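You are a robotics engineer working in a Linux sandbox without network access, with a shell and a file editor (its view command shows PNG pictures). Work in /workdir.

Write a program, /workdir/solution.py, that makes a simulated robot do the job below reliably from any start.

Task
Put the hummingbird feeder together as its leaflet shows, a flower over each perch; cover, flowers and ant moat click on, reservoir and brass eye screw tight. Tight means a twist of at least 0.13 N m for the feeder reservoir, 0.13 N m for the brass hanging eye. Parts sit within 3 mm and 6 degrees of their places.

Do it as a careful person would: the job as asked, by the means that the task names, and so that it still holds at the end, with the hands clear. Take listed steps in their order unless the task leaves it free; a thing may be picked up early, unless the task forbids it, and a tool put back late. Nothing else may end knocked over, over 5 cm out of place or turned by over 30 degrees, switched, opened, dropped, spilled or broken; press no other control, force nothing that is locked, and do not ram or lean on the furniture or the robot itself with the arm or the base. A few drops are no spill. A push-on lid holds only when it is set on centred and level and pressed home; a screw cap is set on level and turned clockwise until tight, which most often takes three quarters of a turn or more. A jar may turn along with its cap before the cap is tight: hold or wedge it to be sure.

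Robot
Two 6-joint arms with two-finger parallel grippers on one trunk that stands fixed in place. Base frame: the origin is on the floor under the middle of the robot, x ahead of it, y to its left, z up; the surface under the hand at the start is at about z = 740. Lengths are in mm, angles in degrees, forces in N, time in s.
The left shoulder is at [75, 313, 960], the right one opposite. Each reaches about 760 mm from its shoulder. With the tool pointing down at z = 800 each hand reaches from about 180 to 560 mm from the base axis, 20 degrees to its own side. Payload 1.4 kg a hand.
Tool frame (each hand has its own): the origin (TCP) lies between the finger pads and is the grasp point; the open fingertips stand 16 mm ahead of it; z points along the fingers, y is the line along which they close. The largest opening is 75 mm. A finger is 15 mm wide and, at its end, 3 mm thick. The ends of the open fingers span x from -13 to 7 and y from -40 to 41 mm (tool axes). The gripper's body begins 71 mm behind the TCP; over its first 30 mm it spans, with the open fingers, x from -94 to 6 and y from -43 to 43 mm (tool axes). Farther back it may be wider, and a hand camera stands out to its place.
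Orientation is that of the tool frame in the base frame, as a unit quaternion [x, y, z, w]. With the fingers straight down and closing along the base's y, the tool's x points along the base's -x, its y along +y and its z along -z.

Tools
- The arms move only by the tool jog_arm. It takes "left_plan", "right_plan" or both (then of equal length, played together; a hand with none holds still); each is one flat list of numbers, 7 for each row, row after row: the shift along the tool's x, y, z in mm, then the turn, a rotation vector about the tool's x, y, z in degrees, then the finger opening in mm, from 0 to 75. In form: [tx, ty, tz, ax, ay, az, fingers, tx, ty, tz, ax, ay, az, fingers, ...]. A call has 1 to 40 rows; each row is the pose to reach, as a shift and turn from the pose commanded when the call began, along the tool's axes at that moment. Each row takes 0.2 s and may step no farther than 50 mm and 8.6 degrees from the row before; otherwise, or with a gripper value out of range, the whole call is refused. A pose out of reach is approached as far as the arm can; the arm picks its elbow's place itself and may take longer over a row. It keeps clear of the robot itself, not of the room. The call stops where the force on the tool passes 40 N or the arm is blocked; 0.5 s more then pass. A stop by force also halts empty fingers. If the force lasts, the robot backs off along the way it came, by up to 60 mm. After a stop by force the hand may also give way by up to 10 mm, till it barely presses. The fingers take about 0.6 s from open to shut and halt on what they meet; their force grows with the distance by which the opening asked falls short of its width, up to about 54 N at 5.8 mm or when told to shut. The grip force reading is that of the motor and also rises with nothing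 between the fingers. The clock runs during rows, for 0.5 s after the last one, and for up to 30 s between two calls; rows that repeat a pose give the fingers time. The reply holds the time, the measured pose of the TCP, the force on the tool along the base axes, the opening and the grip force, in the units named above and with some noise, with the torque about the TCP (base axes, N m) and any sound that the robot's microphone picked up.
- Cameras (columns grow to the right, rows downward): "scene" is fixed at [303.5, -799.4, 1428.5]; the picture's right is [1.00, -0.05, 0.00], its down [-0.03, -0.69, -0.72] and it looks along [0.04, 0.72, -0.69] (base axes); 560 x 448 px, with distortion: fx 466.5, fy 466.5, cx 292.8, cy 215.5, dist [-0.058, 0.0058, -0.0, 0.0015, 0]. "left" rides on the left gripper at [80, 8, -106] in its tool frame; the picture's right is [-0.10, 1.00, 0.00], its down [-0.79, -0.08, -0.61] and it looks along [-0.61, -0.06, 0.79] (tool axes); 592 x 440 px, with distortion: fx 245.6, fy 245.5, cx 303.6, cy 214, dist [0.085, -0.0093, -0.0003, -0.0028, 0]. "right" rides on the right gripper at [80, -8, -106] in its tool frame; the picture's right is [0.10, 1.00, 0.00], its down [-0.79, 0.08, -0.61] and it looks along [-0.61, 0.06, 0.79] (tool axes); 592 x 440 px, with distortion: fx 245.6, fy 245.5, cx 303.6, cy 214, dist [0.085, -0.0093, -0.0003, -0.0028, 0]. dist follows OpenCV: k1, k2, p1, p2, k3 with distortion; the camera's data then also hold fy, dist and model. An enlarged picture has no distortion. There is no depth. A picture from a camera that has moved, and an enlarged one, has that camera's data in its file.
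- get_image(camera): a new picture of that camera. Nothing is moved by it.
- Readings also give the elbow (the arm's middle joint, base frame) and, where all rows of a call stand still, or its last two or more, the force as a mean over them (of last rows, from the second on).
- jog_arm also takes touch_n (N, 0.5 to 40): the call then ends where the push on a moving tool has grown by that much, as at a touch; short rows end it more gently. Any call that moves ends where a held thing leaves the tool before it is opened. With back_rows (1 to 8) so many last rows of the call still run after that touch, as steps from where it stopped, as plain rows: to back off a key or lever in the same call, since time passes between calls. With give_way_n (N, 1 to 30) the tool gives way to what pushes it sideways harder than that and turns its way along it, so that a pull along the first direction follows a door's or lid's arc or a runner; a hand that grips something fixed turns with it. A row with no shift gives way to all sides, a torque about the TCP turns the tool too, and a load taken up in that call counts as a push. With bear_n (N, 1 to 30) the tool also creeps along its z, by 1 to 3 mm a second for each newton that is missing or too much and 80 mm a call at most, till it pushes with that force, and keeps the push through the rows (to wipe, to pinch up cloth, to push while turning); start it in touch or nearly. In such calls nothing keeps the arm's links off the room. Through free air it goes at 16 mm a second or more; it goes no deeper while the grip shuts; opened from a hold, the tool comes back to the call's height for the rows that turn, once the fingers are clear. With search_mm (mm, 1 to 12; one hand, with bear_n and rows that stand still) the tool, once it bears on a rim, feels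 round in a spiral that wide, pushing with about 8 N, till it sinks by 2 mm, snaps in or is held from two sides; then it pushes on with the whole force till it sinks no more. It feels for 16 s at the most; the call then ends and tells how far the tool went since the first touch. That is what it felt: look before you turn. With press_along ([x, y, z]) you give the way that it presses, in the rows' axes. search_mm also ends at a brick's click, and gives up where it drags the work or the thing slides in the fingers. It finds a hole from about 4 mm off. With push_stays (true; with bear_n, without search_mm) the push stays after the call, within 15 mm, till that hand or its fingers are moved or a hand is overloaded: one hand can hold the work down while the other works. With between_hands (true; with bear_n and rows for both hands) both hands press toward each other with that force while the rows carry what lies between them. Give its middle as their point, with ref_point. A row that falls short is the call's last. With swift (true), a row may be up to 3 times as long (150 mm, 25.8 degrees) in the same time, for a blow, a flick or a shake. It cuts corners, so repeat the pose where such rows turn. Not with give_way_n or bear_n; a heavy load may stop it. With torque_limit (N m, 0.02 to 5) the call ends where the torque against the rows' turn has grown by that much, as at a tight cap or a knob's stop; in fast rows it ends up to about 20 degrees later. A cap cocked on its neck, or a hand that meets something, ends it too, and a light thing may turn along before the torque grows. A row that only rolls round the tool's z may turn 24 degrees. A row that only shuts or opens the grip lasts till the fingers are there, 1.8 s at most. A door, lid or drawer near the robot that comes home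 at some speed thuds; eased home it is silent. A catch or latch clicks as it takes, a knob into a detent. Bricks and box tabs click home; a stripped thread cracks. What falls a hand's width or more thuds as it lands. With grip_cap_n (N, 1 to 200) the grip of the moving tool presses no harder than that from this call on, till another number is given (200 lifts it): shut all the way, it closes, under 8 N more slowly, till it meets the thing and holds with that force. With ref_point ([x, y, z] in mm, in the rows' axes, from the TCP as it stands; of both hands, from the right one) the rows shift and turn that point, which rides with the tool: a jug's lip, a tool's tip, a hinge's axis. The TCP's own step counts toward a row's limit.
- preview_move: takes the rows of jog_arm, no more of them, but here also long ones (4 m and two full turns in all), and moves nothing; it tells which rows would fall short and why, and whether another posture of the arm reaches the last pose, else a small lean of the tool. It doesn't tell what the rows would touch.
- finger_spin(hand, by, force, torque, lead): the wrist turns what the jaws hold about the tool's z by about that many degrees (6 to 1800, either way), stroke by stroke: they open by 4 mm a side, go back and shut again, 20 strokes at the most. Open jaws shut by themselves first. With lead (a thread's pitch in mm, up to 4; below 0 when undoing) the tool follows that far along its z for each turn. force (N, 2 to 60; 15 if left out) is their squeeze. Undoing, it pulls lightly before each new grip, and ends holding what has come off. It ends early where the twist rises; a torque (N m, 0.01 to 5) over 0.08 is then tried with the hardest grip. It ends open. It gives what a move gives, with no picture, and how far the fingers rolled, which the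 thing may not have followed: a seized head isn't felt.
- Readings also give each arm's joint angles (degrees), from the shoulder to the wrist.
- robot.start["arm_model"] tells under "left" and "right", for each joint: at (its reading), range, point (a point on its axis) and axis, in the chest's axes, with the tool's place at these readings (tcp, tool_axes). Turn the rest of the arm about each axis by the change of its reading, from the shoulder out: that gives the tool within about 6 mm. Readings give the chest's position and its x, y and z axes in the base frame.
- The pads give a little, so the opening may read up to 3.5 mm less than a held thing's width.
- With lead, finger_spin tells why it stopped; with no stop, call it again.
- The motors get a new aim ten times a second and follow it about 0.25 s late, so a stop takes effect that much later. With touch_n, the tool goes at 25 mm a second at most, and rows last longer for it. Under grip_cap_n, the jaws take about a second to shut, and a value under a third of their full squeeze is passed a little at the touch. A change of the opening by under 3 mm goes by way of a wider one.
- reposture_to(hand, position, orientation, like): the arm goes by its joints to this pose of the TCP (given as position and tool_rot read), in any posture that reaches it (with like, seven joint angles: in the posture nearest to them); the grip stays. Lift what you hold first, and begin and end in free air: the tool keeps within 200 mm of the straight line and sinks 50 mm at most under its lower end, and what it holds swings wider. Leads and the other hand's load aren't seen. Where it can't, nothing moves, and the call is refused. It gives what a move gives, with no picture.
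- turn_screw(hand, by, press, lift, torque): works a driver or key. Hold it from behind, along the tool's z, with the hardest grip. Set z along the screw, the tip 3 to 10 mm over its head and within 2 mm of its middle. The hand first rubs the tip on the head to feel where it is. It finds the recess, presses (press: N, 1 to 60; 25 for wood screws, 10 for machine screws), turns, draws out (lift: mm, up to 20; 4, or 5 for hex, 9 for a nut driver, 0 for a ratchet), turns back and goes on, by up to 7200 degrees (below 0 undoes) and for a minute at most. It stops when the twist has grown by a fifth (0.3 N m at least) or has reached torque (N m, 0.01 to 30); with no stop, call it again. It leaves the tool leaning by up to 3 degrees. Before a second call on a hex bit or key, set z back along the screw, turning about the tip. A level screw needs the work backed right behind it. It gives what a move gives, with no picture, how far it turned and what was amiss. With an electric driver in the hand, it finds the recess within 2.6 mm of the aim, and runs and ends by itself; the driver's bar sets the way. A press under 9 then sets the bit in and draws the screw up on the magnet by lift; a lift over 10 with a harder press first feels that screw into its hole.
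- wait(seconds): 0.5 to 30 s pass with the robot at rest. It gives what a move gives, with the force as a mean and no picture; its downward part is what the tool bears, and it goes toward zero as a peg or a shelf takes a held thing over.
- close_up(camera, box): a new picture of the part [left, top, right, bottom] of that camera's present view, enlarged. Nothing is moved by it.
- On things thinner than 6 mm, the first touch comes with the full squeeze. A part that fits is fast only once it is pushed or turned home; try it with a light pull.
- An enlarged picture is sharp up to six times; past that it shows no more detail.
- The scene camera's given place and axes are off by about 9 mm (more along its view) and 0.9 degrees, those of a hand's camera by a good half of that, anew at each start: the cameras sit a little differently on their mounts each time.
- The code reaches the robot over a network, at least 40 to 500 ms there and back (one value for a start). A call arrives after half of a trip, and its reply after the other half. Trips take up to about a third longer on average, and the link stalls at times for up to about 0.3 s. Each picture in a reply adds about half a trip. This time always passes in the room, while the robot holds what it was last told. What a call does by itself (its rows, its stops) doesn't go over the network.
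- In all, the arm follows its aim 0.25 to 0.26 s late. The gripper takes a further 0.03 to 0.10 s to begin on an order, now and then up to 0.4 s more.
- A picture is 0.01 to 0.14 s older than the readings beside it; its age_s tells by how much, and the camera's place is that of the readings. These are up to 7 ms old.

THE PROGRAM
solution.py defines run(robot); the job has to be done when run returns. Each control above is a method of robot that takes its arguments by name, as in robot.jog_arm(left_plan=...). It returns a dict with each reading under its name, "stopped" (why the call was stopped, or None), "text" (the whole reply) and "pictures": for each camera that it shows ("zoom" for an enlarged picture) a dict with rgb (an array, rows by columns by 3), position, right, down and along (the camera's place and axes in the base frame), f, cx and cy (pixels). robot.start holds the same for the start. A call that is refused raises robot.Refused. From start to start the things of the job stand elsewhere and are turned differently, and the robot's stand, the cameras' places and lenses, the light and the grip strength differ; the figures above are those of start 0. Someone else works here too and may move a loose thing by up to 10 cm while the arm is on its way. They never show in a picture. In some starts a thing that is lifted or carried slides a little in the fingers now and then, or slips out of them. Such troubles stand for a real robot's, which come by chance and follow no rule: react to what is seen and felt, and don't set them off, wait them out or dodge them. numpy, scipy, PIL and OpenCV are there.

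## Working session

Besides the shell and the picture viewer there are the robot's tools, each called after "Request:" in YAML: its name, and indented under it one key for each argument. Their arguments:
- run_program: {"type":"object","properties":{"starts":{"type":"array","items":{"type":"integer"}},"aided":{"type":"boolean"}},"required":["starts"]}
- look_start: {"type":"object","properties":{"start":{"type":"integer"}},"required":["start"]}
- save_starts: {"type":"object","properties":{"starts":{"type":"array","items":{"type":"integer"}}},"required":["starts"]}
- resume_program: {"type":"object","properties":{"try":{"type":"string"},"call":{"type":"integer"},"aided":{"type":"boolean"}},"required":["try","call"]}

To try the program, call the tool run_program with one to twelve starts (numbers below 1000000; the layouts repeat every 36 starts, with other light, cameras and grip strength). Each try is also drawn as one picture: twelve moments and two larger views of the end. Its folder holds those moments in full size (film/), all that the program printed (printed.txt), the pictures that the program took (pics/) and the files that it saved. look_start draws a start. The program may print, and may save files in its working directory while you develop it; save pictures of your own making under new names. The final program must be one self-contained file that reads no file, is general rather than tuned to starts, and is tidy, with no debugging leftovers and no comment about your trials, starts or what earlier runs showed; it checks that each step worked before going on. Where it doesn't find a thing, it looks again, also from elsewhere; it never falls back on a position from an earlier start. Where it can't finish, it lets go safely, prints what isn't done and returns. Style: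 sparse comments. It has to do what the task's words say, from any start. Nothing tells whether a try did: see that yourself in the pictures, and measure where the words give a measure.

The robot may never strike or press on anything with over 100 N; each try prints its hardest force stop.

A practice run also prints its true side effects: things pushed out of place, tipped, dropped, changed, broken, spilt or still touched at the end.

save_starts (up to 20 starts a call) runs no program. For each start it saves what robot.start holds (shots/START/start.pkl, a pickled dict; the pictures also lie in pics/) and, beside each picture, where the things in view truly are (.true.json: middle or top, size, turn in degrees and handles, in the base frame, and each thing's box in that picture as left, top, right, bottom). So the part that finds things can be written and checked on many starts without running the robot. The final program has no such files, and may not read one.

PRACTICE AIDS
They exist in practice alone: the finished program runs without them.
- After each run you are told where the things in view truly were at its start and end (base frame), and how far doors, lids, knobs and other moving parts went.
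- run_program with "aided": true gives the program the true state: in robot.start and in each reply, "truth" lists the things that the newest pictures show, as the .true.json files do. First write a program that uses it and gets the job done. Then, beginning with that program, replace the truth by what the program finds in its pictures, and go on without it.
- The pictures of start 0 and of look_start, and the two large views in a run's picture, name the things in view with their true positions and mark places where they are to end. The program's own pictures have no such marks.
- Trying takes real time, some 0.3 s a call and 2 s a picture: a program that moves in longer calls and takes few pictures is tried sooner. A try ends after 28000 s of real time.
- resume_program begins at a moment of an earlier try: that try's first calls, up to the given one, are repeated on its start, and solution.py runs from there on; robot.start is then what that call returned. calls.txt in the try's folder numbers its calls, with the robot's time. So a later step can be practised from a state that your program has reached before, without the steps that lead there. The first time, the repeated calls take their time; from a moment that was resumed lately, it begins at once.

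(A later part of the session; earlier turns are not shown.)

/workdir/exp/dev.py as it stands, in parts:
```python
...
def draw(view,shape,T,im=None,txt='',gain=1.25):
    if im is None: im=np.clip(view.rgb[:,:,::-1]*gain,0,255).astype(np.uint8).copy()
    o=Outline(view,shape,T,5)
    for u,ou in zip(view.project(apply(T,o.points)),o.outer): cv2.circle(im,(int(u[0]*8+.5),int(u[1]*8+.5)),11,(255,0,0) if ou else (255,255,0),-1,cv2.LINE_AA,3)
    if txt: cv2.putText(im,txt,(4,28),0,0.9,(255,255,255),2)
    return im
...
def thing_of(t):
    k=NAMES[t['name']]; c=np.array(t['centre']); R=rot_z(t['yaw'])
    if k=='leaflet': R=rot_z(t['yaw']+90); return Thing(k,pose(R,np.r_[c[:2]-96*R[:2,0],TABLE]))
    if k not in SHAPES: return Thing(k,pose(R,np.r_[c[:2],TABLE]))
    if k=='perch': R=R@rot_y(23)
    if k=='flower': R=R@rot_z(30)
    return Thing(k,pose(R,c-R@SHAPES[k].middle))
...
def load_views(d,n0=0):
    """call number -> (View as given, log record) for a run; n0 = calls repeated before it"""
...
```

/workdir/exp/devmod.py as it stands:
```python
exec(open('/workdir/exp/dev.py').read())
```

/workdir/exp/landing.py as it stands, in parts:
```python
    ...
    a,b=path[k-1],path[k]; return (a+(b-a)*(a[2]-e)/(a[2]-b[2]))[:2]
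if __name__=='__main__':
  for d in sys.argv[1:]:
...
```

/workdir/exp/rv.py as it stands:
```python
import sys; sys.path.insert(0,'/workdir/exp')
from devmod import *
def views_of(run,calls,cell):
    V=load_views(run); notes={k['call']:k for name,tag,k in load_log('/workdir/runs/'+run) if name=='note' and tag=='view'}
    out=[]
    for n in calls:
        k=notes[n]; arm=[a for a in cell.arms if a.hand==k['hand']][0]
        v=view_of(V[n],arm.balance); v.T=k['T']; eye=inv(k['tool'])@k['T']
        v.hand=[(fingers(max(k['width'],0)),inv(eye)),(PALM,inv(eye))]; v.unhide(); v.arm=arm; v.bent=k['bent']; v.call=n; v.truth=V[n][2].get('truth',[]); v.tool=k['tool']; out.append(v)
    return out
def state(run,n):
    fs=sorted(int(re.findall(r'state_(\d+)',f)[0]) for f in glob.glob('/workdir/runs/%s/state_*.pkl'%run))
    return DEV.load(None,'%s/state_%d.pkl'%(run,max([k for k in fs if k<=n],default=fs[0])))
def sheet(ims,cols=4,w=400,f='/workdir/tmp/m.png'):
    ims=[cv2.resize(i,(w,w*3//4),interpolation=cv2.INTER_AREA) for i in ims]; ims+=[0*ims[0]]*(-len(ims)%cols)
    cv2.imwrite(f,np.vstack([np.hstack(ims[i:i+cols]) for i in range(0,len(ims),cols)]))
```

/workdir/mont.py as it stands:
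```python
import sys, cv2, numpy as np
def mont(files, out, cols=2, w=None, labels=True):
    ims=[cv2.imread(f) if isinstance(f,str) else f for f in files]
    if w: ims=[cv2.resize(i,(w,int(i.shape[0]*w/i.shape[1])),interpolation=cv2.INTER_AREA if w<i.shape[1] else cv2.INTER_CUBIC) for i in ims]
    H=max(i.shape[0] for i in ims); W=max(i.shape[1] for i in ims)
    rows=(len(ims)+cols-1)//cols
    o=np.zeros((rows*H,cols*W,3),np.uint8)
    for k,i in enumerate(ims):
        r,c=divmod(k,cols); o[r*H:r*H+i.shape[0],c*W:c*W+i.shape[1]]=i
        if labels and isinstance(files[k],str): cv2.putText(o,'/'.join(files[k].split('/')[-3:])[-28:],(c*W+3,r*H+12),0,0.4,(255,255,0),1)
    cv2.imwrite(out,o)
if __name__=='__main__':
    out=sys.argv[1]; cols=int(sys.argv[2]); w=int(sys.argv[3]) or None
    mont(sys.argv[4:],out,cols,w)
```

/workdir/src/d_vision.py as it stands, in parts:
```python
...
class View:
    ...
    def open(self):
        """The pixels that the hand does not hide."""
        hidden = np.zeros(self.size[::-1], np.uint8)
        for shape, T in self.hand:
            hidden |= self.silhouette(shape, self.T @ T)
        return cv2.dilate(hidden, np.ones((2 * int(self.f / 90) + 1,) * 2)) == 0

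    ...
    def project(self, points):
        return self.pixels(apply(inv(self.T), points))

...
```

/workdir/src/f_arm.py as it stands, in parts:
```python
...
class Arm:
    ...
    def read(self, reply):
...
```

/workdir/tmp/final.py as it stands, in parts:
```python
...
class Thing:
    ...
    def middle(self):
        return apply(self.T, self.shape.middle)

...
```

```bash
cd /workdir; ls runs | tail -30; for r in runs/045_*; do echo "== $r $(wc -l < $r/say.txt)"; grep TROUBLE $r/say.txt | cut -c1-150; done; df -h . | tail -1
```

```text
035_start16
036_start16
037_start16
038_start16
039_start16
040_start16
041_start16
042_start12
042_start16
042_start2
042_start6
043_start11
043_start12
043_start16
043_start2
043_start6
043_start7
044_start16
045_start0
045_start10
045_start11
045_start12
045_start16
045_start17
045_start2
045_start3
045_start4
045_start5
045_start6
045_start7
== runs/045_start0 422
[382 420s 60c] TROUBLE the perch did not find its hole enter:121 < fit_part:138 < step:344 < assemble:369
[536 636s 144c] TROUBLE the perch could not be taken fetch:138 < fit_part:135 < step:344 < assemble:369
[587 705s 172c] TROUBLE the perch is not where it was locate:135 < sight:86 < fetch:127 < fit_part:135 < step:344 < assemble:369
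[634 774s 203c] TROUBLE the perch is not where it was locate:135 < sight:86 < fetch:127 < fit_part:135 < step:344 < assemble:369
[705 924s 301c] TROUBLE the perch could not be taken fetch:138 < fit_part:135 < step:344 < assemble:369
== runs/045_start10 249
[170 184s 44c] TROUBLE no hand can get there easiest:84 < viewpoint:94 < visit:59 < examine:165 < fetch:122 < fit_part:135
[233 269s 77c] TROUBLE no hand can get there easiest:84 < viewpoint:94 < visit:59 < examine:165 < fetch:122 < fit_part:135
[308 365s 114c] TROUBLE the perch is not on its seat check_fit:171 < fit_part:159 < step:344 < assemble:369
[382 466s 156c] TROUBLE no hand can get there easiest:84 < viewpoint:94 < visit:59 < examine:165 < fetch:122 < fit_part:135
[420 504s 188c] TROUBLE no hand can get there easiest:84 < viewpoint:94 < visit:59 < examine:165 < fetch:122 < fit_part:135
== runs/045_start11 417
[285 364s 70c] TROUBLE the perch is not where it was locate:135 < sight:86 < fetch:127 < fit_part:135 < step:344 < assemble:369
[393 521s 122c] TROUBLE the perch is not where it was locate:135 < sight:86 < fetch:127 < fit_part:135 < step:344 < assemble:369
[534 722s 177c] TROUBLE the right arm fell short steer:135 < jump:106 < travel:50 < fetch:125 < fit_part:135 < step:344
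[635 858s 213c] TROUBLE the perch is not where it was locate:135 < sight:86 < fetch:127 < fit_part:135 < step:344 < assemble:369
[686 957s 265c] TROUBLE the perch is not where it was locate:135 < sight:86 < fetch:127 < fit_part:135 < step:344 < assemble:369
== runs/045_start12 454
[156 171s 40c] TROUBLE the base is not where it was locate:135 < sight:86 < enter:102 < fit_part:138 < step:344 < assemble:369
[766 854s 155c] TROUBLE the gasket is not where it was locate:135 < sight:86 < take:35 < fetch:131 < fit_part:135 < step:344
[810 917s 181c] TROUBLE the gasket is not where it was locate:135 < examine:166 < fetch:122 < fit_part:135 < step:344 < assemble:369
[888 1015s 216c] TROUBLE the reservoir is not where it was locate:135 < examine:166 < fetch:122 < fit_part:135 < step:344 < assemble:369
[930 1071s 238c] TROUBLE the reservoir is not where it was locate:135 < examine:166 < fetch:122 < fit_part:135 < step:344 < assemble:369
== runs/045_start16 580
[383 424s 73c] TROUBLE the flower is not where it was locate:135 < examine:166 < fetch:122 < fit_part:135 < step:344 < assemble:369
[839 985s 166c] TROUBLE the left arm did not get there jump:109 < travel:50 < press:183 < secure:203 < step:338 < assemble:369
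[1082 1322s 216c] TROUBLE no hand can get there easiest:84 < press:181 < step:343 < assemble:369
[1122 1365s 228c] TROUBLE no hand can get there easiest:84 < press:181 < step:343 < assemble:369
[1162 1410s 241c] TROUBLE no hand can get there easiest:84 < press:181 < step:343 < assemble:369
== runs/045_start17 688
[432 486s 103c] TROUBLE no way was found to take the perch plan:114 < fetch:123 < fit_part:135 < step:344 < assemble:369
[502 596s 149c] TROUBLE no way was found to take the perch plan:114 < fetch:123 < fit_part:135 < step:344 < assemble:369
[1017 1206s 272c] TROUBLE the base is not where it was locate:135 < sight:86 < tighten:307 < fit_part:154 < step:344 < assemble:369
== runs/045_start2 630
[251 318s 79c] TROUBLE the perch slipped out of the fingers call:38 < steer:126 < follow:147 < glide:159 < take:58 < fetch:131
[1110 1407s 241c] TROUBLE the right arm fell short steer:135 < rest:212 < grip:209 < tighten:298 < step:343 < assemble:369
== runs/045_start3 408
[264 357s 67c] TROUBLE the left arm fell short steer:135 < jump:106 < travel:50 < fetch:125 < fit_part:135 < step:344
[382 554s 139c] TROUBLE the right arm fell short steer:135 < jump:106 < travel:50 < fetch:125 < fit_part:135 < step:344
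[465 711s 214c] TROUBLE the perch could not be taken fetch:138 < fit_part:135 < step:344 < assemble:369
[527 819s 275c] TROUBLE no way was found to take the perch plan:114 < fetch:123 < fit_part:135 < step:344 < assemble:369
[590 934s 309c] TROUBLE no hand can get there easiest:84 < viewpoint:94 < visit:59 < examine:165 < fetch:122 < fit_part:135
== runs/045_start4 137
[277 419s 63c] TROUBLE out of the right arm's reach follow:142 < glide:159 < land:67 < enter:111 < fit_part:138 < step:344
[278 420s 63c] TROUBLE out of the right arm's reach follow:142 < glide:159 < clear_hands:352 < assemble:365
[279 422s 63c] TROUBLE out of the right arm's reach follow:142 < glide:159 < clear_hands:352 < assemble:365
[280 423s 63c] TROUBLE out of the right arm's reach follow:142 < glide:159 < clear_hands:352 < assemble:365
[281 425s 63c] TROUBLE out of the right arm's reach follow:142 < glide:159 < clear_hands:352 < assemble:365
== runs/045_start5 455
[109 172s 41c] TROUBLE the reservoir is not where it was locate:135 < examine:166 < fetch:122 < move_base:168 < arrange:332 < step:340
[206 328s 84c] TROUBLE the reservoir could not be taken fetch:138 < move_base:168 < arrange:332 < step:340 < assemble:369
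[634 1004s 186c] TROUBLE the flower slipped out of the fingers call:38 < jump:100 < travel:50 < set_down:86 < set_aside:150 < fetch:135
[679 1091s 220c] TROUBLE the flower is not where it was locate:135 < examine:166 < fetch:122 < fit_part:135 < step:344 < assemble:369
[845 1370s 299c] TROUBLE no way was found to take the flower plan:114 < fetch:123 < fit_part:135 < step:344 < assemble:369
== runs/045_start6 524
[414 570s 102c] TROUBLE the flower is not where it was locate:135 < examine:166 < fetch:122 < fit_part:135 < step:344 < assemble:369
== runs/045_start7 587
[276 369s 57c] TROUBLE the perch is not on its seat check_fit:171 < fit_part:159 < step:344 < assemble:369
[396 623s 175c] TROUBLE the perch could not be taken fetch:138 < fit_part:135 < step:344 < assemble:369
[472 778s 247c] TROUBLE the perch could not be taken fetch:138 < fit_part:135 < step:344 < assemble:369
[548 991s 375c] TROUBLE the perch is not where it was locate:135 < sight:86 < fetch:127 < fit_part:135 < step:344 < assemble:369
[1017 1668s 474c] TROUBLE the flower did not find its hole enter:121 < fit_part:138 < step:344 < assemble:369
/dev/vda        252G  8.0G   74G  10% /
```

```bash
cd /workdir; cat > tmp/r1.py <<'E'
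exec(open('/workdir/exp/rv.py').read())
ims=[]
for run,calls in (('045_start12',[888,930]),('045_start5',[81,109])):
    c=state(run,calls[0])
    V=load_views(run)
    for n in calls:
        n=max(k for k in V if k<=n)
        v=views_of(run,[n],c)[0]
        im=np.clip(v.rgb[:,:,::-1]*1.2,0,255).astype(np.uint8).copy()
        for t in v.truth:
            if t['name']=='feeder reservoir': im=draw(v,SHAPES['reservoir'],thing_of(t).T,im,'%s %d'%(run[4:],n)); print(run,n,t['centre'],[ (u['name'],u['centre']) for u in v.truth if 'stand' in u['name']])
        ims.append(np.clip(v.rgb[:,:,::-1]*1.2,0,255).astype(np.uint8)); ims.append(im)
sheet(ims,4,440)
E
python3 tmp/r1.py; grep -n -A12 'reservoir' runs/045_start5/say.txt | sed -n 1,50p | cut -c1-170
```

```text
045_start12 888 [536.0, -8.0, 802.0] [('bottle stand', [535.0, 100.0, 748.0])]
045_start12 930 [536.0, -8.0, 802.0] [('bottle stand', [535.0, 100.0, 748.0])]
045_start5 81 [354.0, 158.0, 802.0] [('bottle stand', [585.0, 350.0, 748.0])]
045_start5 109 [351.0, 160.0, 802.0] [('bottle stand', [585.0, 350.0, 748.0])]
4:[45 53s 9c] found reservoir [(np.float64(0.88), array([366., 152., 802.])), (np.float64(0.13), array([389., 210., 768.]))]
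5-[45 53s 10c] base guesses [(np.float64(0.74), array([538., 126.])), (np.float64(0.67), array([548., 129.])), (np.float64(0.66), array([552., 118.])), (np.float64(0.57),
6-[49 65s 10c]   guess base [ 2.5  -1.    0.    0.    0.    4.25] [np.float64(0.93), np.float64(0.93)]
7-[49 65s 10c] fit locate base score 0.93 shown 1.00 [ 0.19 -0.41  5.39 -1.98 -3.    4.01]
8-[52 69s 11c]   guess base [-2.4  0.4  0.   0.   0.   0. ] [np.float64(0.97), np.float64(0.96)]
9-[52 69s 11c] fit locate base score 0.97 shown 0.94 [-3.02 -0.25 -1.07  0.04  0.33 -0.31]
10-[55 74s 12c]   guess base [-1.6 -2.8  0.   0.   0.   0. ] [np.float64(0.98), np.float64(0.98)]
11-[55 74s 12c] fit locate base score 0.98 shown 0.98 [-2.05 -1.35  1.12 -1.01  0.19  0.05]
12-[58 79s 13c]   guess base [ 1.2 -1.2  0.   0.   0.   0. ] [np.float64(0.97), np.float64(0.97)]
13-[58 79s 13c] fit locate base score 0.97 shown 1.00 [ 0.7  -1.44 -0.71 -0.35 -0.17  0.02]
14-[61 84s 14c]   guess base [ 3.6  -1.6   0.    0.    0.    0.75] [np.float64(0.99), np.float64(0.99)]
15-[61 84s 14c] fit locate base score 0.99 shown 0.95 [ 1.61 -0.59  0.72 -0.26 -0.32  0.02]
16-[61 84s 14c] errors left [-0.    0.37 -0.49  3.22  0.03 -0.23  0.55 -0.14 -0.02  0.13  0.24  0.06 -0.    0.    1.66  0.67 -0.12  0.  ]
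--
30:[74 105s 31c] found reservoir [(np.float64(0.9), array([352., 153., 802.])), (np.float64(0.15), array([386., 110., 768.]))]
31-[74 105s 31c] found moat [(np.float64(0.49), array([453., 605., 761.])), (np.float64(0.02), array([583., 353., 764.]))]
32-[74 105s 31c] found eye [(np.float64(0.15), array([639.,   4., 747.])), (np.float64(0.05), array([593., 358., 747.]))]
33-[74 105s 31c] survey errors bas 5 boa 11 sta 11 lea 8 cov 10 per 1 per 5 per 7 per 6 flo 10 flo 7 flo 6 flo 12 gas 11 res 5 moa 14 eye 428
34:[74 105s 32c] move base [390. 150.] 41.6 for 42.2 ['reservoir']
35-[78 126s 33c]   guess 0.82 z 0.0 -> score 0.40 overlap 0.88
36-[78 126s 33c]   guess 0.65 z 28.0 -> score 0.02 overlap 0.67
37:[78 126s 33c] fit locate reservoir score 0.40 shown 1.00 [-0.64  3.74 -0.8  -0.53 -1.02  4.99]
38:[78 126s 34c] plan reservoir [349. 158. 802.] tilt 0 cost 0.2 left lean 0 w 56 open 75 tool 0 > 0 
39:[81 131s 34c] fit reservoir score 0.56 shown 1.00 [-1.75 -1.73  0.54  0.36 -0.23 -0.14]
40-[82 131s 34c]   guess 0.78 z 0.0 -> score 0.33 overlap 0.84
41-[82 131s 34c]   guess 0.66 z 28.0 -> score 0.13 overlap 0.65
42-[82 131s 35c]   guess 0.51 z 0.0 -> score 0.07 overlap 0.76
43-[82 131s 35c]   guess 0.49 z 28.0 -> score 0.01 overlap 0.65
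44:[82 131s 35c] fit locate reservoir score 0.33 shown 1.00 [ -6.53 -10.61 -11.53   0.96   0.33   1.73]
45:[82 131s 35c] plan reservoir [344. 146. 791.] tilt 0 cost 0.1 left lean 0 w 56 open 75 tool 0 > 0 
46:[85 136s 35c] fit reservoir score 0.19 shown 1.00 [ 0.29  2.49  0.61  0.38 -0.3  -0.68]
47-[86 136s 35c]   guess 0.80 z 0.0 -> score 0.38 overlap 0.83
48-[86 136s 36c]   guess 0.65 z 28.0 -> score 0.10 overlap 0.64
49-[86 136s 36c]   guess 0.59 z 28.0 -> score 0.14 overlap 0.78
50-[86 136s 36c]   guess 0.56 z 0.0 -> score 0.14 overlap 0.85
51:[86 136s 36c] fit locate reservoir score 0.38 shown 1.00 [ 2.5   7.47 10.82 -0.83  0.23  2.07]
52:[86 136s 36c] plan reservoir [346. 155. 802.] tilt 0 cost 0.1 left lean 0 w 56 open 75 tool 0 > 0 
53:[89 142s 36c] fit reservoir score 0.54 shown 1.00 [ 0.1   2.71  1.01  0.34 -0.08  0.6 ]
54-[90 142s 37c]   guess 0.77 z 0.0 -> score 0.30 overlap 0.87
55-[90 142s 37c]   guess 0.66 z 28.0 -> score 0.08 overlap 0.66
56-[90 142s 37c]   guess 0.56 z 0.0 -> score 0.04 overlap 0.82
57-[90 142s 37c]   guess 0.55 z 28.0 -> score 0.01 overlap 0.78
58:[90 142s 37c] fit locate reservoir score 0.30 shown 1.00 [-4.11 -8.46 -4.94 -3.53  1.34  3.01]
59:[93 147s 37c] fit reservoir score 0.11 shown 1.00 [-0.27  1.76  0.72  0.36  0.06 -0.62]
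60-[94 147s 38c]   guess 0.80 z 0.0 -> score 0.34 overlap 0.84
61-[94 147s 38c]   guess 0.67 z 28.0 -> score 0.09 overlap 0.65
62-[94 147s 38c]   guess 0.49 z 28.0 -> score 0.00 overlap 0.81
63-[94 147s 38c]   guess 0.45 z 0.0 -> score 0.06 overlap 0.67
64:[94 147s 38c] fit locate reservoir score 0.34 shown 1.00 [-0.9  -2.41 -1.63  2.03  0.33 -0.4 ]
65-[98 155s 38c] at grasp [ 0.64  0.85  0.13 -1.22  0.45  0.46]
```

View /workdir/tmp/m.png

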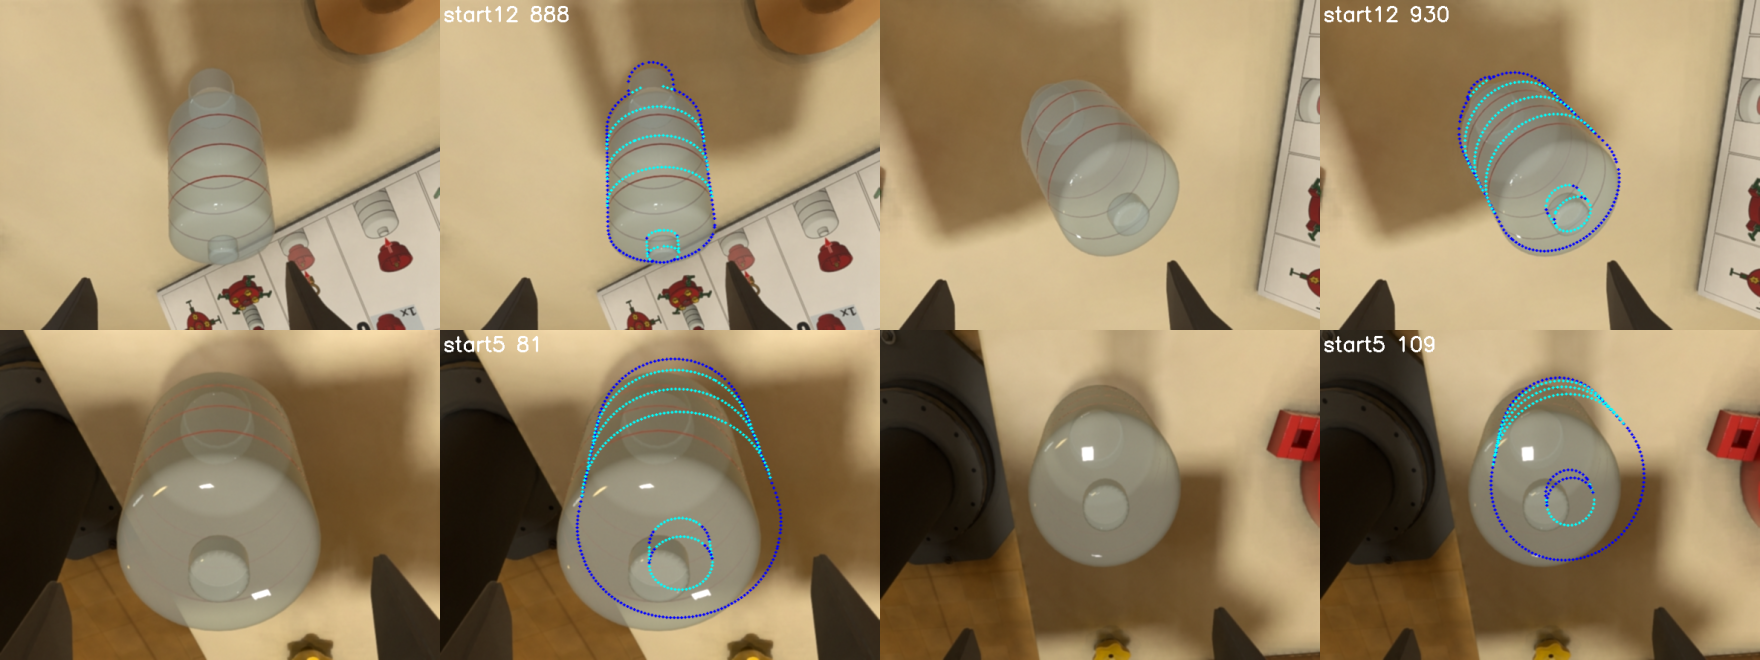

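```bash
cd /workdir; cat > tmp/b0.py <<'E'
exec(open('/workdir/exp/rv.py').read())
import collections
cnt=collections.Counter()
for r in sorted(glob.glob('runs/04[2-5]_*')):
    if not os.path.exists(r+'/say.txt'): continue
    for l in open(r+'/say.txt'):
        m=re.match(r'\[(\d+) .*?\] fit (.*?) score ([\d.]+) shown ([\d.]+)',l)
        if m: cnt[m[2],'all']+=1; cnt[m[2],'low']+=float(m[3])<0.62
for k in sorted({k for k,_ in cnt}): print(k,cnt[k,'all'],cnt[k,'low'])
E
python3 tmp/b0.py; grep -n -B6 'TROUBLE the reservoir' runs/045_start12/say.txt | cut -c1-150; grep -n -B8 'TROUBLE the flower is not' runs/045_start16/say.txt runs/045_start6/say.txt runs/045_start5/say.txt| cut -c1-170
```

```text
base 923 15
cover 49 0
eye 13 0
flower 91 2
gasket 14 2
held base 40 1
held cover 55 0
held eye 12 0
held flower 134 2
held gasket 12 0
held moat 13 0
held perch 291 18
held reservoir 17 6
holes 22 0
locate base 418 139
locate cover 27 0
locate eye 6 0
locate flower 62 11
locate gasket 10 3
locate moat 6 0
locate perch 214 60
locate reservoir 39 30
moat 12 0
perch 295 69
reservoir 26 20
ring flower 12 0
ring perch 12 5
seated cover 22 0
seated flower 34 0
seated gasket 6 6
seated moat 5 0
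seated perch 71 7
seated reservoir 31 31
top 44 0
track 134 4
419-[885 1011s 215c] fit seated gasket score 0.00 shown 0.00 [0. 0. 0. 0. 0. 0.]
420-[885 1011s 215c]   shows gasket 0.47 0.90
421-[885 1011s 215c] base stays 1.1
422-[885 1011s 215c] ===== reservoir
423-[888 1015s 215c]   guess 0.33 z 28.0 -> score 0.06 overlap 0.28
424-[888 1015s 215c] fit locate reservoir score 0.06 shown 1.00 [  38.86  -30.88   23.09  103.8    38.45 -103.51]
425:[888 1015s 216c] TROUBLE the reservoir is not where it was locate:135 < examine:166 < fetch:122 < fit_part:135 < step:344 < assemble:369
--
447-[927 1056s 237c] ===== reservoir
448-[930 1071s 237c]   guess 0.45 z 28.0 -> score 0.08 overlap 0.63
449-[930 1071s 238c]   guess 0.34 z 0.0 -> score 0.05 overlap 0.45
450-[930 1071s 238c]   guess 0.34 z 28.0 -> score 0.08 overlap 0.29
451-[930 1071s 238c]   guess 0.32 z 0.0 -> score 0.02 overlap 0.29
452-[930 1071s 238c] fit locate reservoir score 0.08 shown 0.81 [ 204.01  -60.4    26.48 -117.13   20.15  116.69]
453:[930 1071s 238c] TROUBLE the reservoir is not where it was locate:135 < examine:166 < fetch:122 < fit_part:135 < step:344 < assemble:369
runs/045_start16/say.txt-181-[379 418s 70c] fit seated perch score 0.97 shown 0.76 [ 0.87  0.22  0.59 -0.35  4.06  0.18]
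runs/045_start16/say.txt-182-[379 418s 70c]   shows perch 0.78 0.84
runs/045_start16/say.txt-183-[379 418s 70c] ===== flower
runs/045_start16/say.txt-184-[383 424s 71c]   guess 0.62 z 6.5 -> score 0.15 overlap 0.62
runs/045_start16/say.txt-185-[383 424s 72c]   guess 0.61 z 0.0 -> score 0.13 overlap 0.60
runs/045_start16/say.txt-186-[383 424s 72c]   guess 0.60 z 3.3 -> score 0.21 overlap 0.59
runs/045_start16/say.txt-187-[383 424s 73c]   guess 0.56 z 21.0 -> score 0.21 overlap 0.53
runs/045_start16/say.txt-188-[383 424s 73c] fit locate flower score 0.21 shown 1.00 [  17.86   11.4     3.61   69.62   21.87 -126.85]
runs/045_start16/say.txt:189:[383 424s 73c] TROUBLE the flower is not where it was locate:135 < examine:166 < fetch:122 < fit_part:135 < step:344 < assemble:369
--
runs/045_start6/say.txt-209-[404 557s 100c] down [-0.17 -0.05  4.78 -0.53  0.13 -0.14] [0.5 0.  6.1]
runs/045_start6/say.txt-210-[405 559s 100c] HEARD snap
runs/045_start6/say.txt-211-[405 559s 100c] push 12 [-1.13 -0.58 -0.24 -0.65  0.38 -0.14] [-0.6  0.1 11.5] 1
runs/045_start6/say.txt-212-[410 565s 101c] fit base score 0.78 shown 0.79 [ 1.34  0.34 -0.03  0.07  0.53 -0.22]
runs/045_start6/say.txt-213-[411 565s 102c] fit seated flower score 0.96 shown 0.91 [-2.38 -0.34  1.73  0.    0.05  0.46]
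runs/045_start6/say.txt-214-[411 565s 102c]   shows flower 0.75 0.97
runs/045_start6/say.txt-215-[411 565s 102c] ===== flower
runs/045_start6/say.txt-216-[414 570s 102c] fit locate flower score 0.00 shown 0.00 [0. 0. 0. 0. 0. 0.]
runs/045_start6/say.txt:217:[414 570s 102c] TROUBLE the flower is not where it was locate:135 < examine:166 < fetch:122 < fit_part:135 < step:344 < assemble:369
--
runs/045_start5/say.txt-375-[676 1065s 217c] survey errors bas 14 boa 12 sta 8 lea 4 flo 9 flo 7 flo 10 flo 10 gas 9 res 7 moa 10 eye 18
runs/045_start5/say.txt-376-[676 1065s 218c] base stays 21.7
runs/045_start5/say.txt-377-[676 1065s 218c] ===== flower
runs/045_start5/say.txt-378-[679 1091s 219c]   guess 0.55 z 6.5 -> score 0.15 overlap 0.54
runs/045_start5/say.txt-379-[679 1091s 219c]   guess 0.53 z 0.0 -> score 0.18 overlap 0.54
runs/045_start5/say.txt-380-[679 1091s 220c]   guess 0.51 z 3.3 -> score 0.12 overlap 0.51
runs/045_start5/say.txt-381-[679 1091s 220c]   guess 0.48 z 21.0 -> score 0.18 overlap 0.46
runs/045_start5/say.txt-382-[679 1091s 220c] fit locate flower score 0.18 shown 1.00 [-0.47 -2.28 -0.74  0.26 -0.34 40.67]
runs/045_start5/say.txt:383:[679 1091s 220c] TROUBLE the flower is not where it was locate:135 < examine:166 < fetch:122 < fit_part:135 < step:344 < assemble:369
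```

```bash
cd /workdir; python3 mont.py tmp/m.png 5 350 $(ls runs/04[2-5]_*/dbg/*_reservoir.jpg | grep -v seated | awk 'NR%4==1' | head -20)
```

```text
(no output)
```

View /workdir/tmp/m.png

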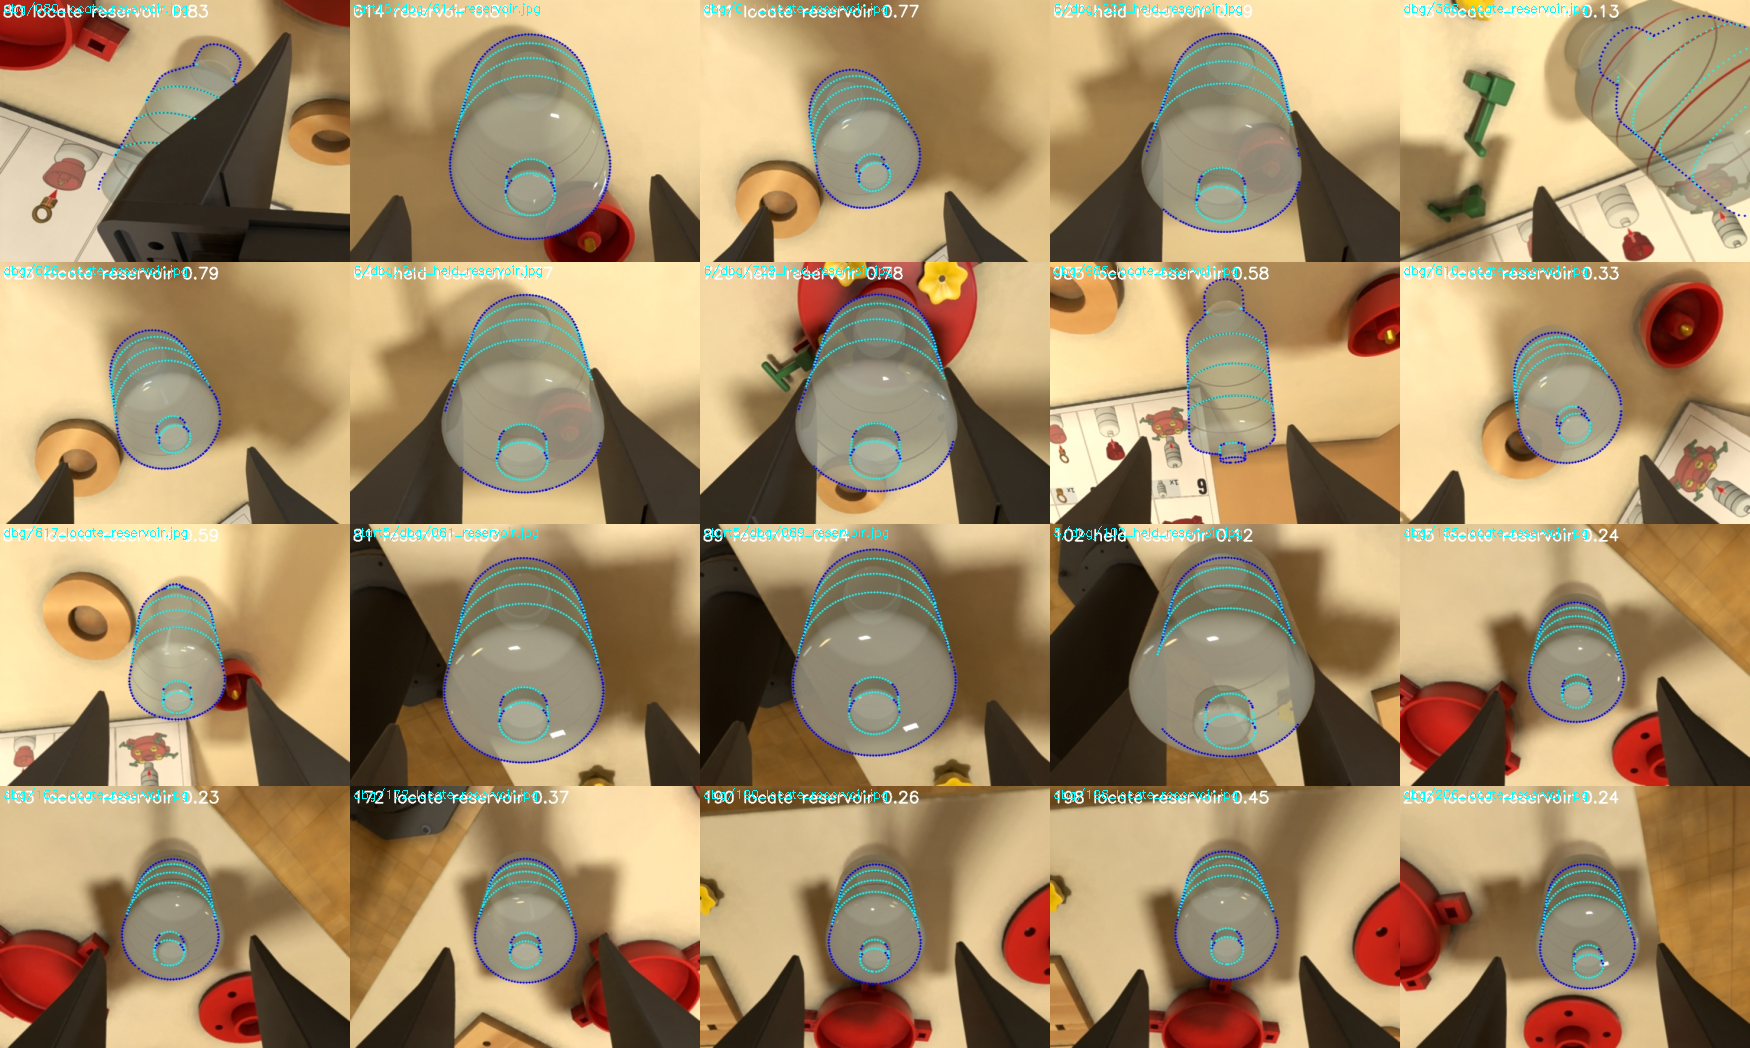

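```bash
cd /workdir; cat > tmp/b1.py <<'E'
exec(open('/workdir/exp/rv.py').read())
# collect views for a kind: (run,call,tag,view,truthT)
def collect(kind,tags,runs='runs/04[2-5]_*'):
    out=[]
    for r in sorted(glob.glob(runs)):
        if not os.path.exists(r+'/say.txt') or not glob.glob(r+'/state_*.pkl') or 'runs/044' in r: continue
        run=r[5:]; want=[]
        for l in open(r+'/say.txt'):
            m=re.match(r'\[(\d+) .*?\] fit (.*?) score ([\d.]+) shown ([\d.]+)',l)
            if m and m[2] in tags: want.append((int(m[1]),m[2],float(m[3])))
        if not want: continue
        try: c=state(run,want[0][0]); vs=views_of(run,[w[0] for w in want],c)
        except Exception as e: print(run,repr(e)); continue
        for w,v in zip(want,vs):
            v.arm=None
            ts=[thing_of(t) for t in v.truth if NAMES[t['name']]==kind]
            if ts:
                t=min(ts,key=lambda t:norm(v.project(t.middle[None])[0]-v.size/2))
                out.append((run,)+w+(v,t.T))
    return out
if __name__=='__main__':
    for kind,tags in (('reservoir',('reservoir','locate reservoir','held reservoir','seated reservoir')),('gasket',('gasket','locate gasket','held gasket'))):
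        o=collect(kind,tags); print(kind,len(o)); pickle.dump(o,open('tmp/bench_%s.pkl'%kind,'wb'))
E
time python3 tmp/b1.py; ls -la tmp/bench*; cat src/b_mesh.py | sed -n 1,121p
```

```text
reservoir 107
gasket 36
-rw-r--r-- 1 agent agent 123583660 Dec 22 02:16 tmp/bench_gasket.pkl
-rw-r--r-- 1 agent agent 367312069 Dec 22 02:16 tmp/bench_reservoir.pkl
# ---------------------------------------------------------------- shapes

def lathe(profile, n=48, lobes=0):
    """A solid of revolution from (radius, height[, lobe depth]) points, listed outside upward."""
    a = np.arange(n) * 2 * np.pi / n
    V, F = [], []
    for point in profile:
        r = max(point[0], 0.01) + (point[2] * np.cos(lobes * a) if len(point) > 2 else 0)
        V.append(np.c_[r * np.cos(a), r * np.sin(a), np.full(n, point[1])])
    i, j = np.arange(n), (np.arange(n) + 1) % n
    for k in range(0, n * (len(profile) - 1), n):
        F += [np.c_[k + i, k + j, k + n + j], np.c_[k + i, k + n + j, k + n + i]]
    return np.vstack(V), np.vstack(F)


def hull(points):
    V = np.asarray(points, float)
    shell = ConvexHull(V)
    F = shell.simplices.copy()
    flip = np.sum(np.cross(V[F[:, 1]] - V[F[:, 0]], V[F[:, 2]] - V[F[:, 0]]) * shell.equations[:, :3], 1) < 0
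    F[flip] = F[flip, ::-1]
    return V, F


def box(xs, ys, zs, r=0.0):
    """A box whose edges are rounded with radius r."""
    signs = np.array(list(itertools.product((-1, 1), repeat=3)), float)
    span = np.array([xs, ys, zs], float)
    core = span.mean(1) + signs * ((span[:, 1] - span[:, 0]) / 2 - r)
    if r == 0:
        return core, hull(signs)[1]
    octant = unit(np.array([d for d in itertools.product((0, 1, 2), repeat=3) if max(d) == 2], float) + 0.02)
    bulge = signs[:, None] * octant
    return (core[:, None] + r * bulge).reshape(-1, 3), hull((signs[:, None] + 0.3 * bulge).reshape(-1, 3))[1]


def arc(r, z, radius, start, end, n=4):
    return [(r + radius * np.cos(a), z + radius * np.sin(a)) for a in np.radians(np.linspace(start, end, n))]


def circle(r, z, x=0.0, n=32):
    a = np.arange(n) * 2 * np.pi / n
    return np.c_[x + r * np.cos(a), r * np.sin(a), np.full(n, z)]


def placed(piece, T):
    return apply(T, piece[0]), piece[1]


class Shape:
    """Triangles with their edges, and closed lines that are drawn on them."""

    def __init__(self, colour, pieces, lines=(), creases=True):
        self.colour, self.pieces, self.lines = colour, pieces, lines
        starts = np.cumsum([0] + [len(v) for v, _ in pieces])
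        V = np.vstack([v for v, _ in pieces])
        self.F = F = np.vstack([f + s for (_, f), s in zip(pieces, starts)])
        self.N = unit(np.cross(V[F[:, 1]] - V[F[:, 0]], V[F[:, 2]] - V[F[:, 0]]))
        halves = np.sort(np.vstack([F[:, [0, 1]], F[:, [1, 2]], F[:, [2, 0]]]), 1)
        order = np.lexsort(halves.T)
        halves, face = halves[order], order % len(F)
        twin = np.flatnonzero((halves[1:] == halves[:-1]).all(1))
        self.E, self.sides = halves[twin], np.c_[face[twin], face[twin + 1]]
        self.sharp = np.sum(self.N[self.sides[:, 0]] * self.N[self.sides[:, 1]], 1) < 0.75
        self.creases = creases
        self.L = np.zeros((0, 2), int)
        for line in lines:
            i = len(V) + np.arange(len(line))
            V, self.L = np.vstack([V, line]), np.vstack([self.L, np.c_[i, np.roll(i, -1)]])
        self.V = V
        self.shell = V[ConvexHull(V).vertices]
        self.middle = (V.min(0) + V.max(0)) / 2
        self.radius = norm(V - self.middle, axis=1).max()

    def screen(self, T):
        """Per facing triangle, the map from a point in the camera's frame to its three weights."""
        A, B, C = apply(T, self.V)[self.F].transpose(1, 0, 2)
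        M = np.stack([np.cross(B, C), np.cross(C, A), np.cross(A, B)])
        det = np.sum(A * M[0], 1)
        facing = det < -1e-6
        return (M[:, facing] / det[facing, None]).astype(np.float32)

    def edges(self, T, spacing):
        """Points on the edges that may show from a camera at the origin, with their directions."""
        V, N = apply(T, self.V), self.N @ T[:3, :3].T
        facing = -np.sum(N * unit(V[self.F[:, 0]]), 1)[self.sides]
        front = facing > 0
        rim = front[:, 0] != front[:, 1]
        pick = np.flatnonzero(rim | (self.sharp & front[:, 0] & self.creases))
        E = np.vstack([self.E[pick], self.L])
        a, b = V[E[:, 0]], V[E[:, 1]]
        across = unit(np.cross(a, b))
        outward = N[self.sides[pick, np.argmin(facing[pick], 1)]] + 0.1 * N[self.sides[pick]].sum(1)
        smooth = np.flatnonzero(~self.sharp[pick])
        across[:len(pick)] *= np.sign(np.sum(across[:len(pick)] * outward, 1))[:, None]
        across[smooth] = unit(N[self.sides[pick[smooth]]].sum(1))
        length = np.r_[0, np.cumsum(norm(unit(b) - unit(a), axis=1))]
        at = np.arange(spacing / 2, length[-1], spacing)
        k = np.searchsorted(length, at) - 1
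        t = ((at - length[k]) / (length[k + 1] - length[k]))[:, None]
        grazing = self.sharp & (front & (facing < 0.3)).any(1)
        kinds = np.vstack([np.c_[rim, grazing, rim & False][pick], np.tile([False, False, True], (len(self.L), 1))])
        return a[k] * (1 - t) + b[k] * t, across[k], kinds[k].T, (E[k], t)


def covered(screen, points, margin=None):
    """Which points lie behind a screen's triangles; with no margin, anywhere on a ray through them."""
    p = points.astype(np.float32)
    a, b, c = (p @ m.T for m in screen)
    hit = (a >= 0) & (b >= 0) & (c >= 0)
    if margin is not None:
        hit &= a + b + c > (1 + margin / norm(p, axis=1))[:, None]
    return hit.any(1)


def joined(members):
    """One shape from (shape, pose) pairs of one colour."""
    return Shape(members[0][0].colour, [placed(piece, T) for shape, T in members for piece in shape.pieces],
                 [apply(T, line) for shape, T in members for line in shape.lines])


real	0m28.601s
user	0m15.430s
sys	0m11.691s
```

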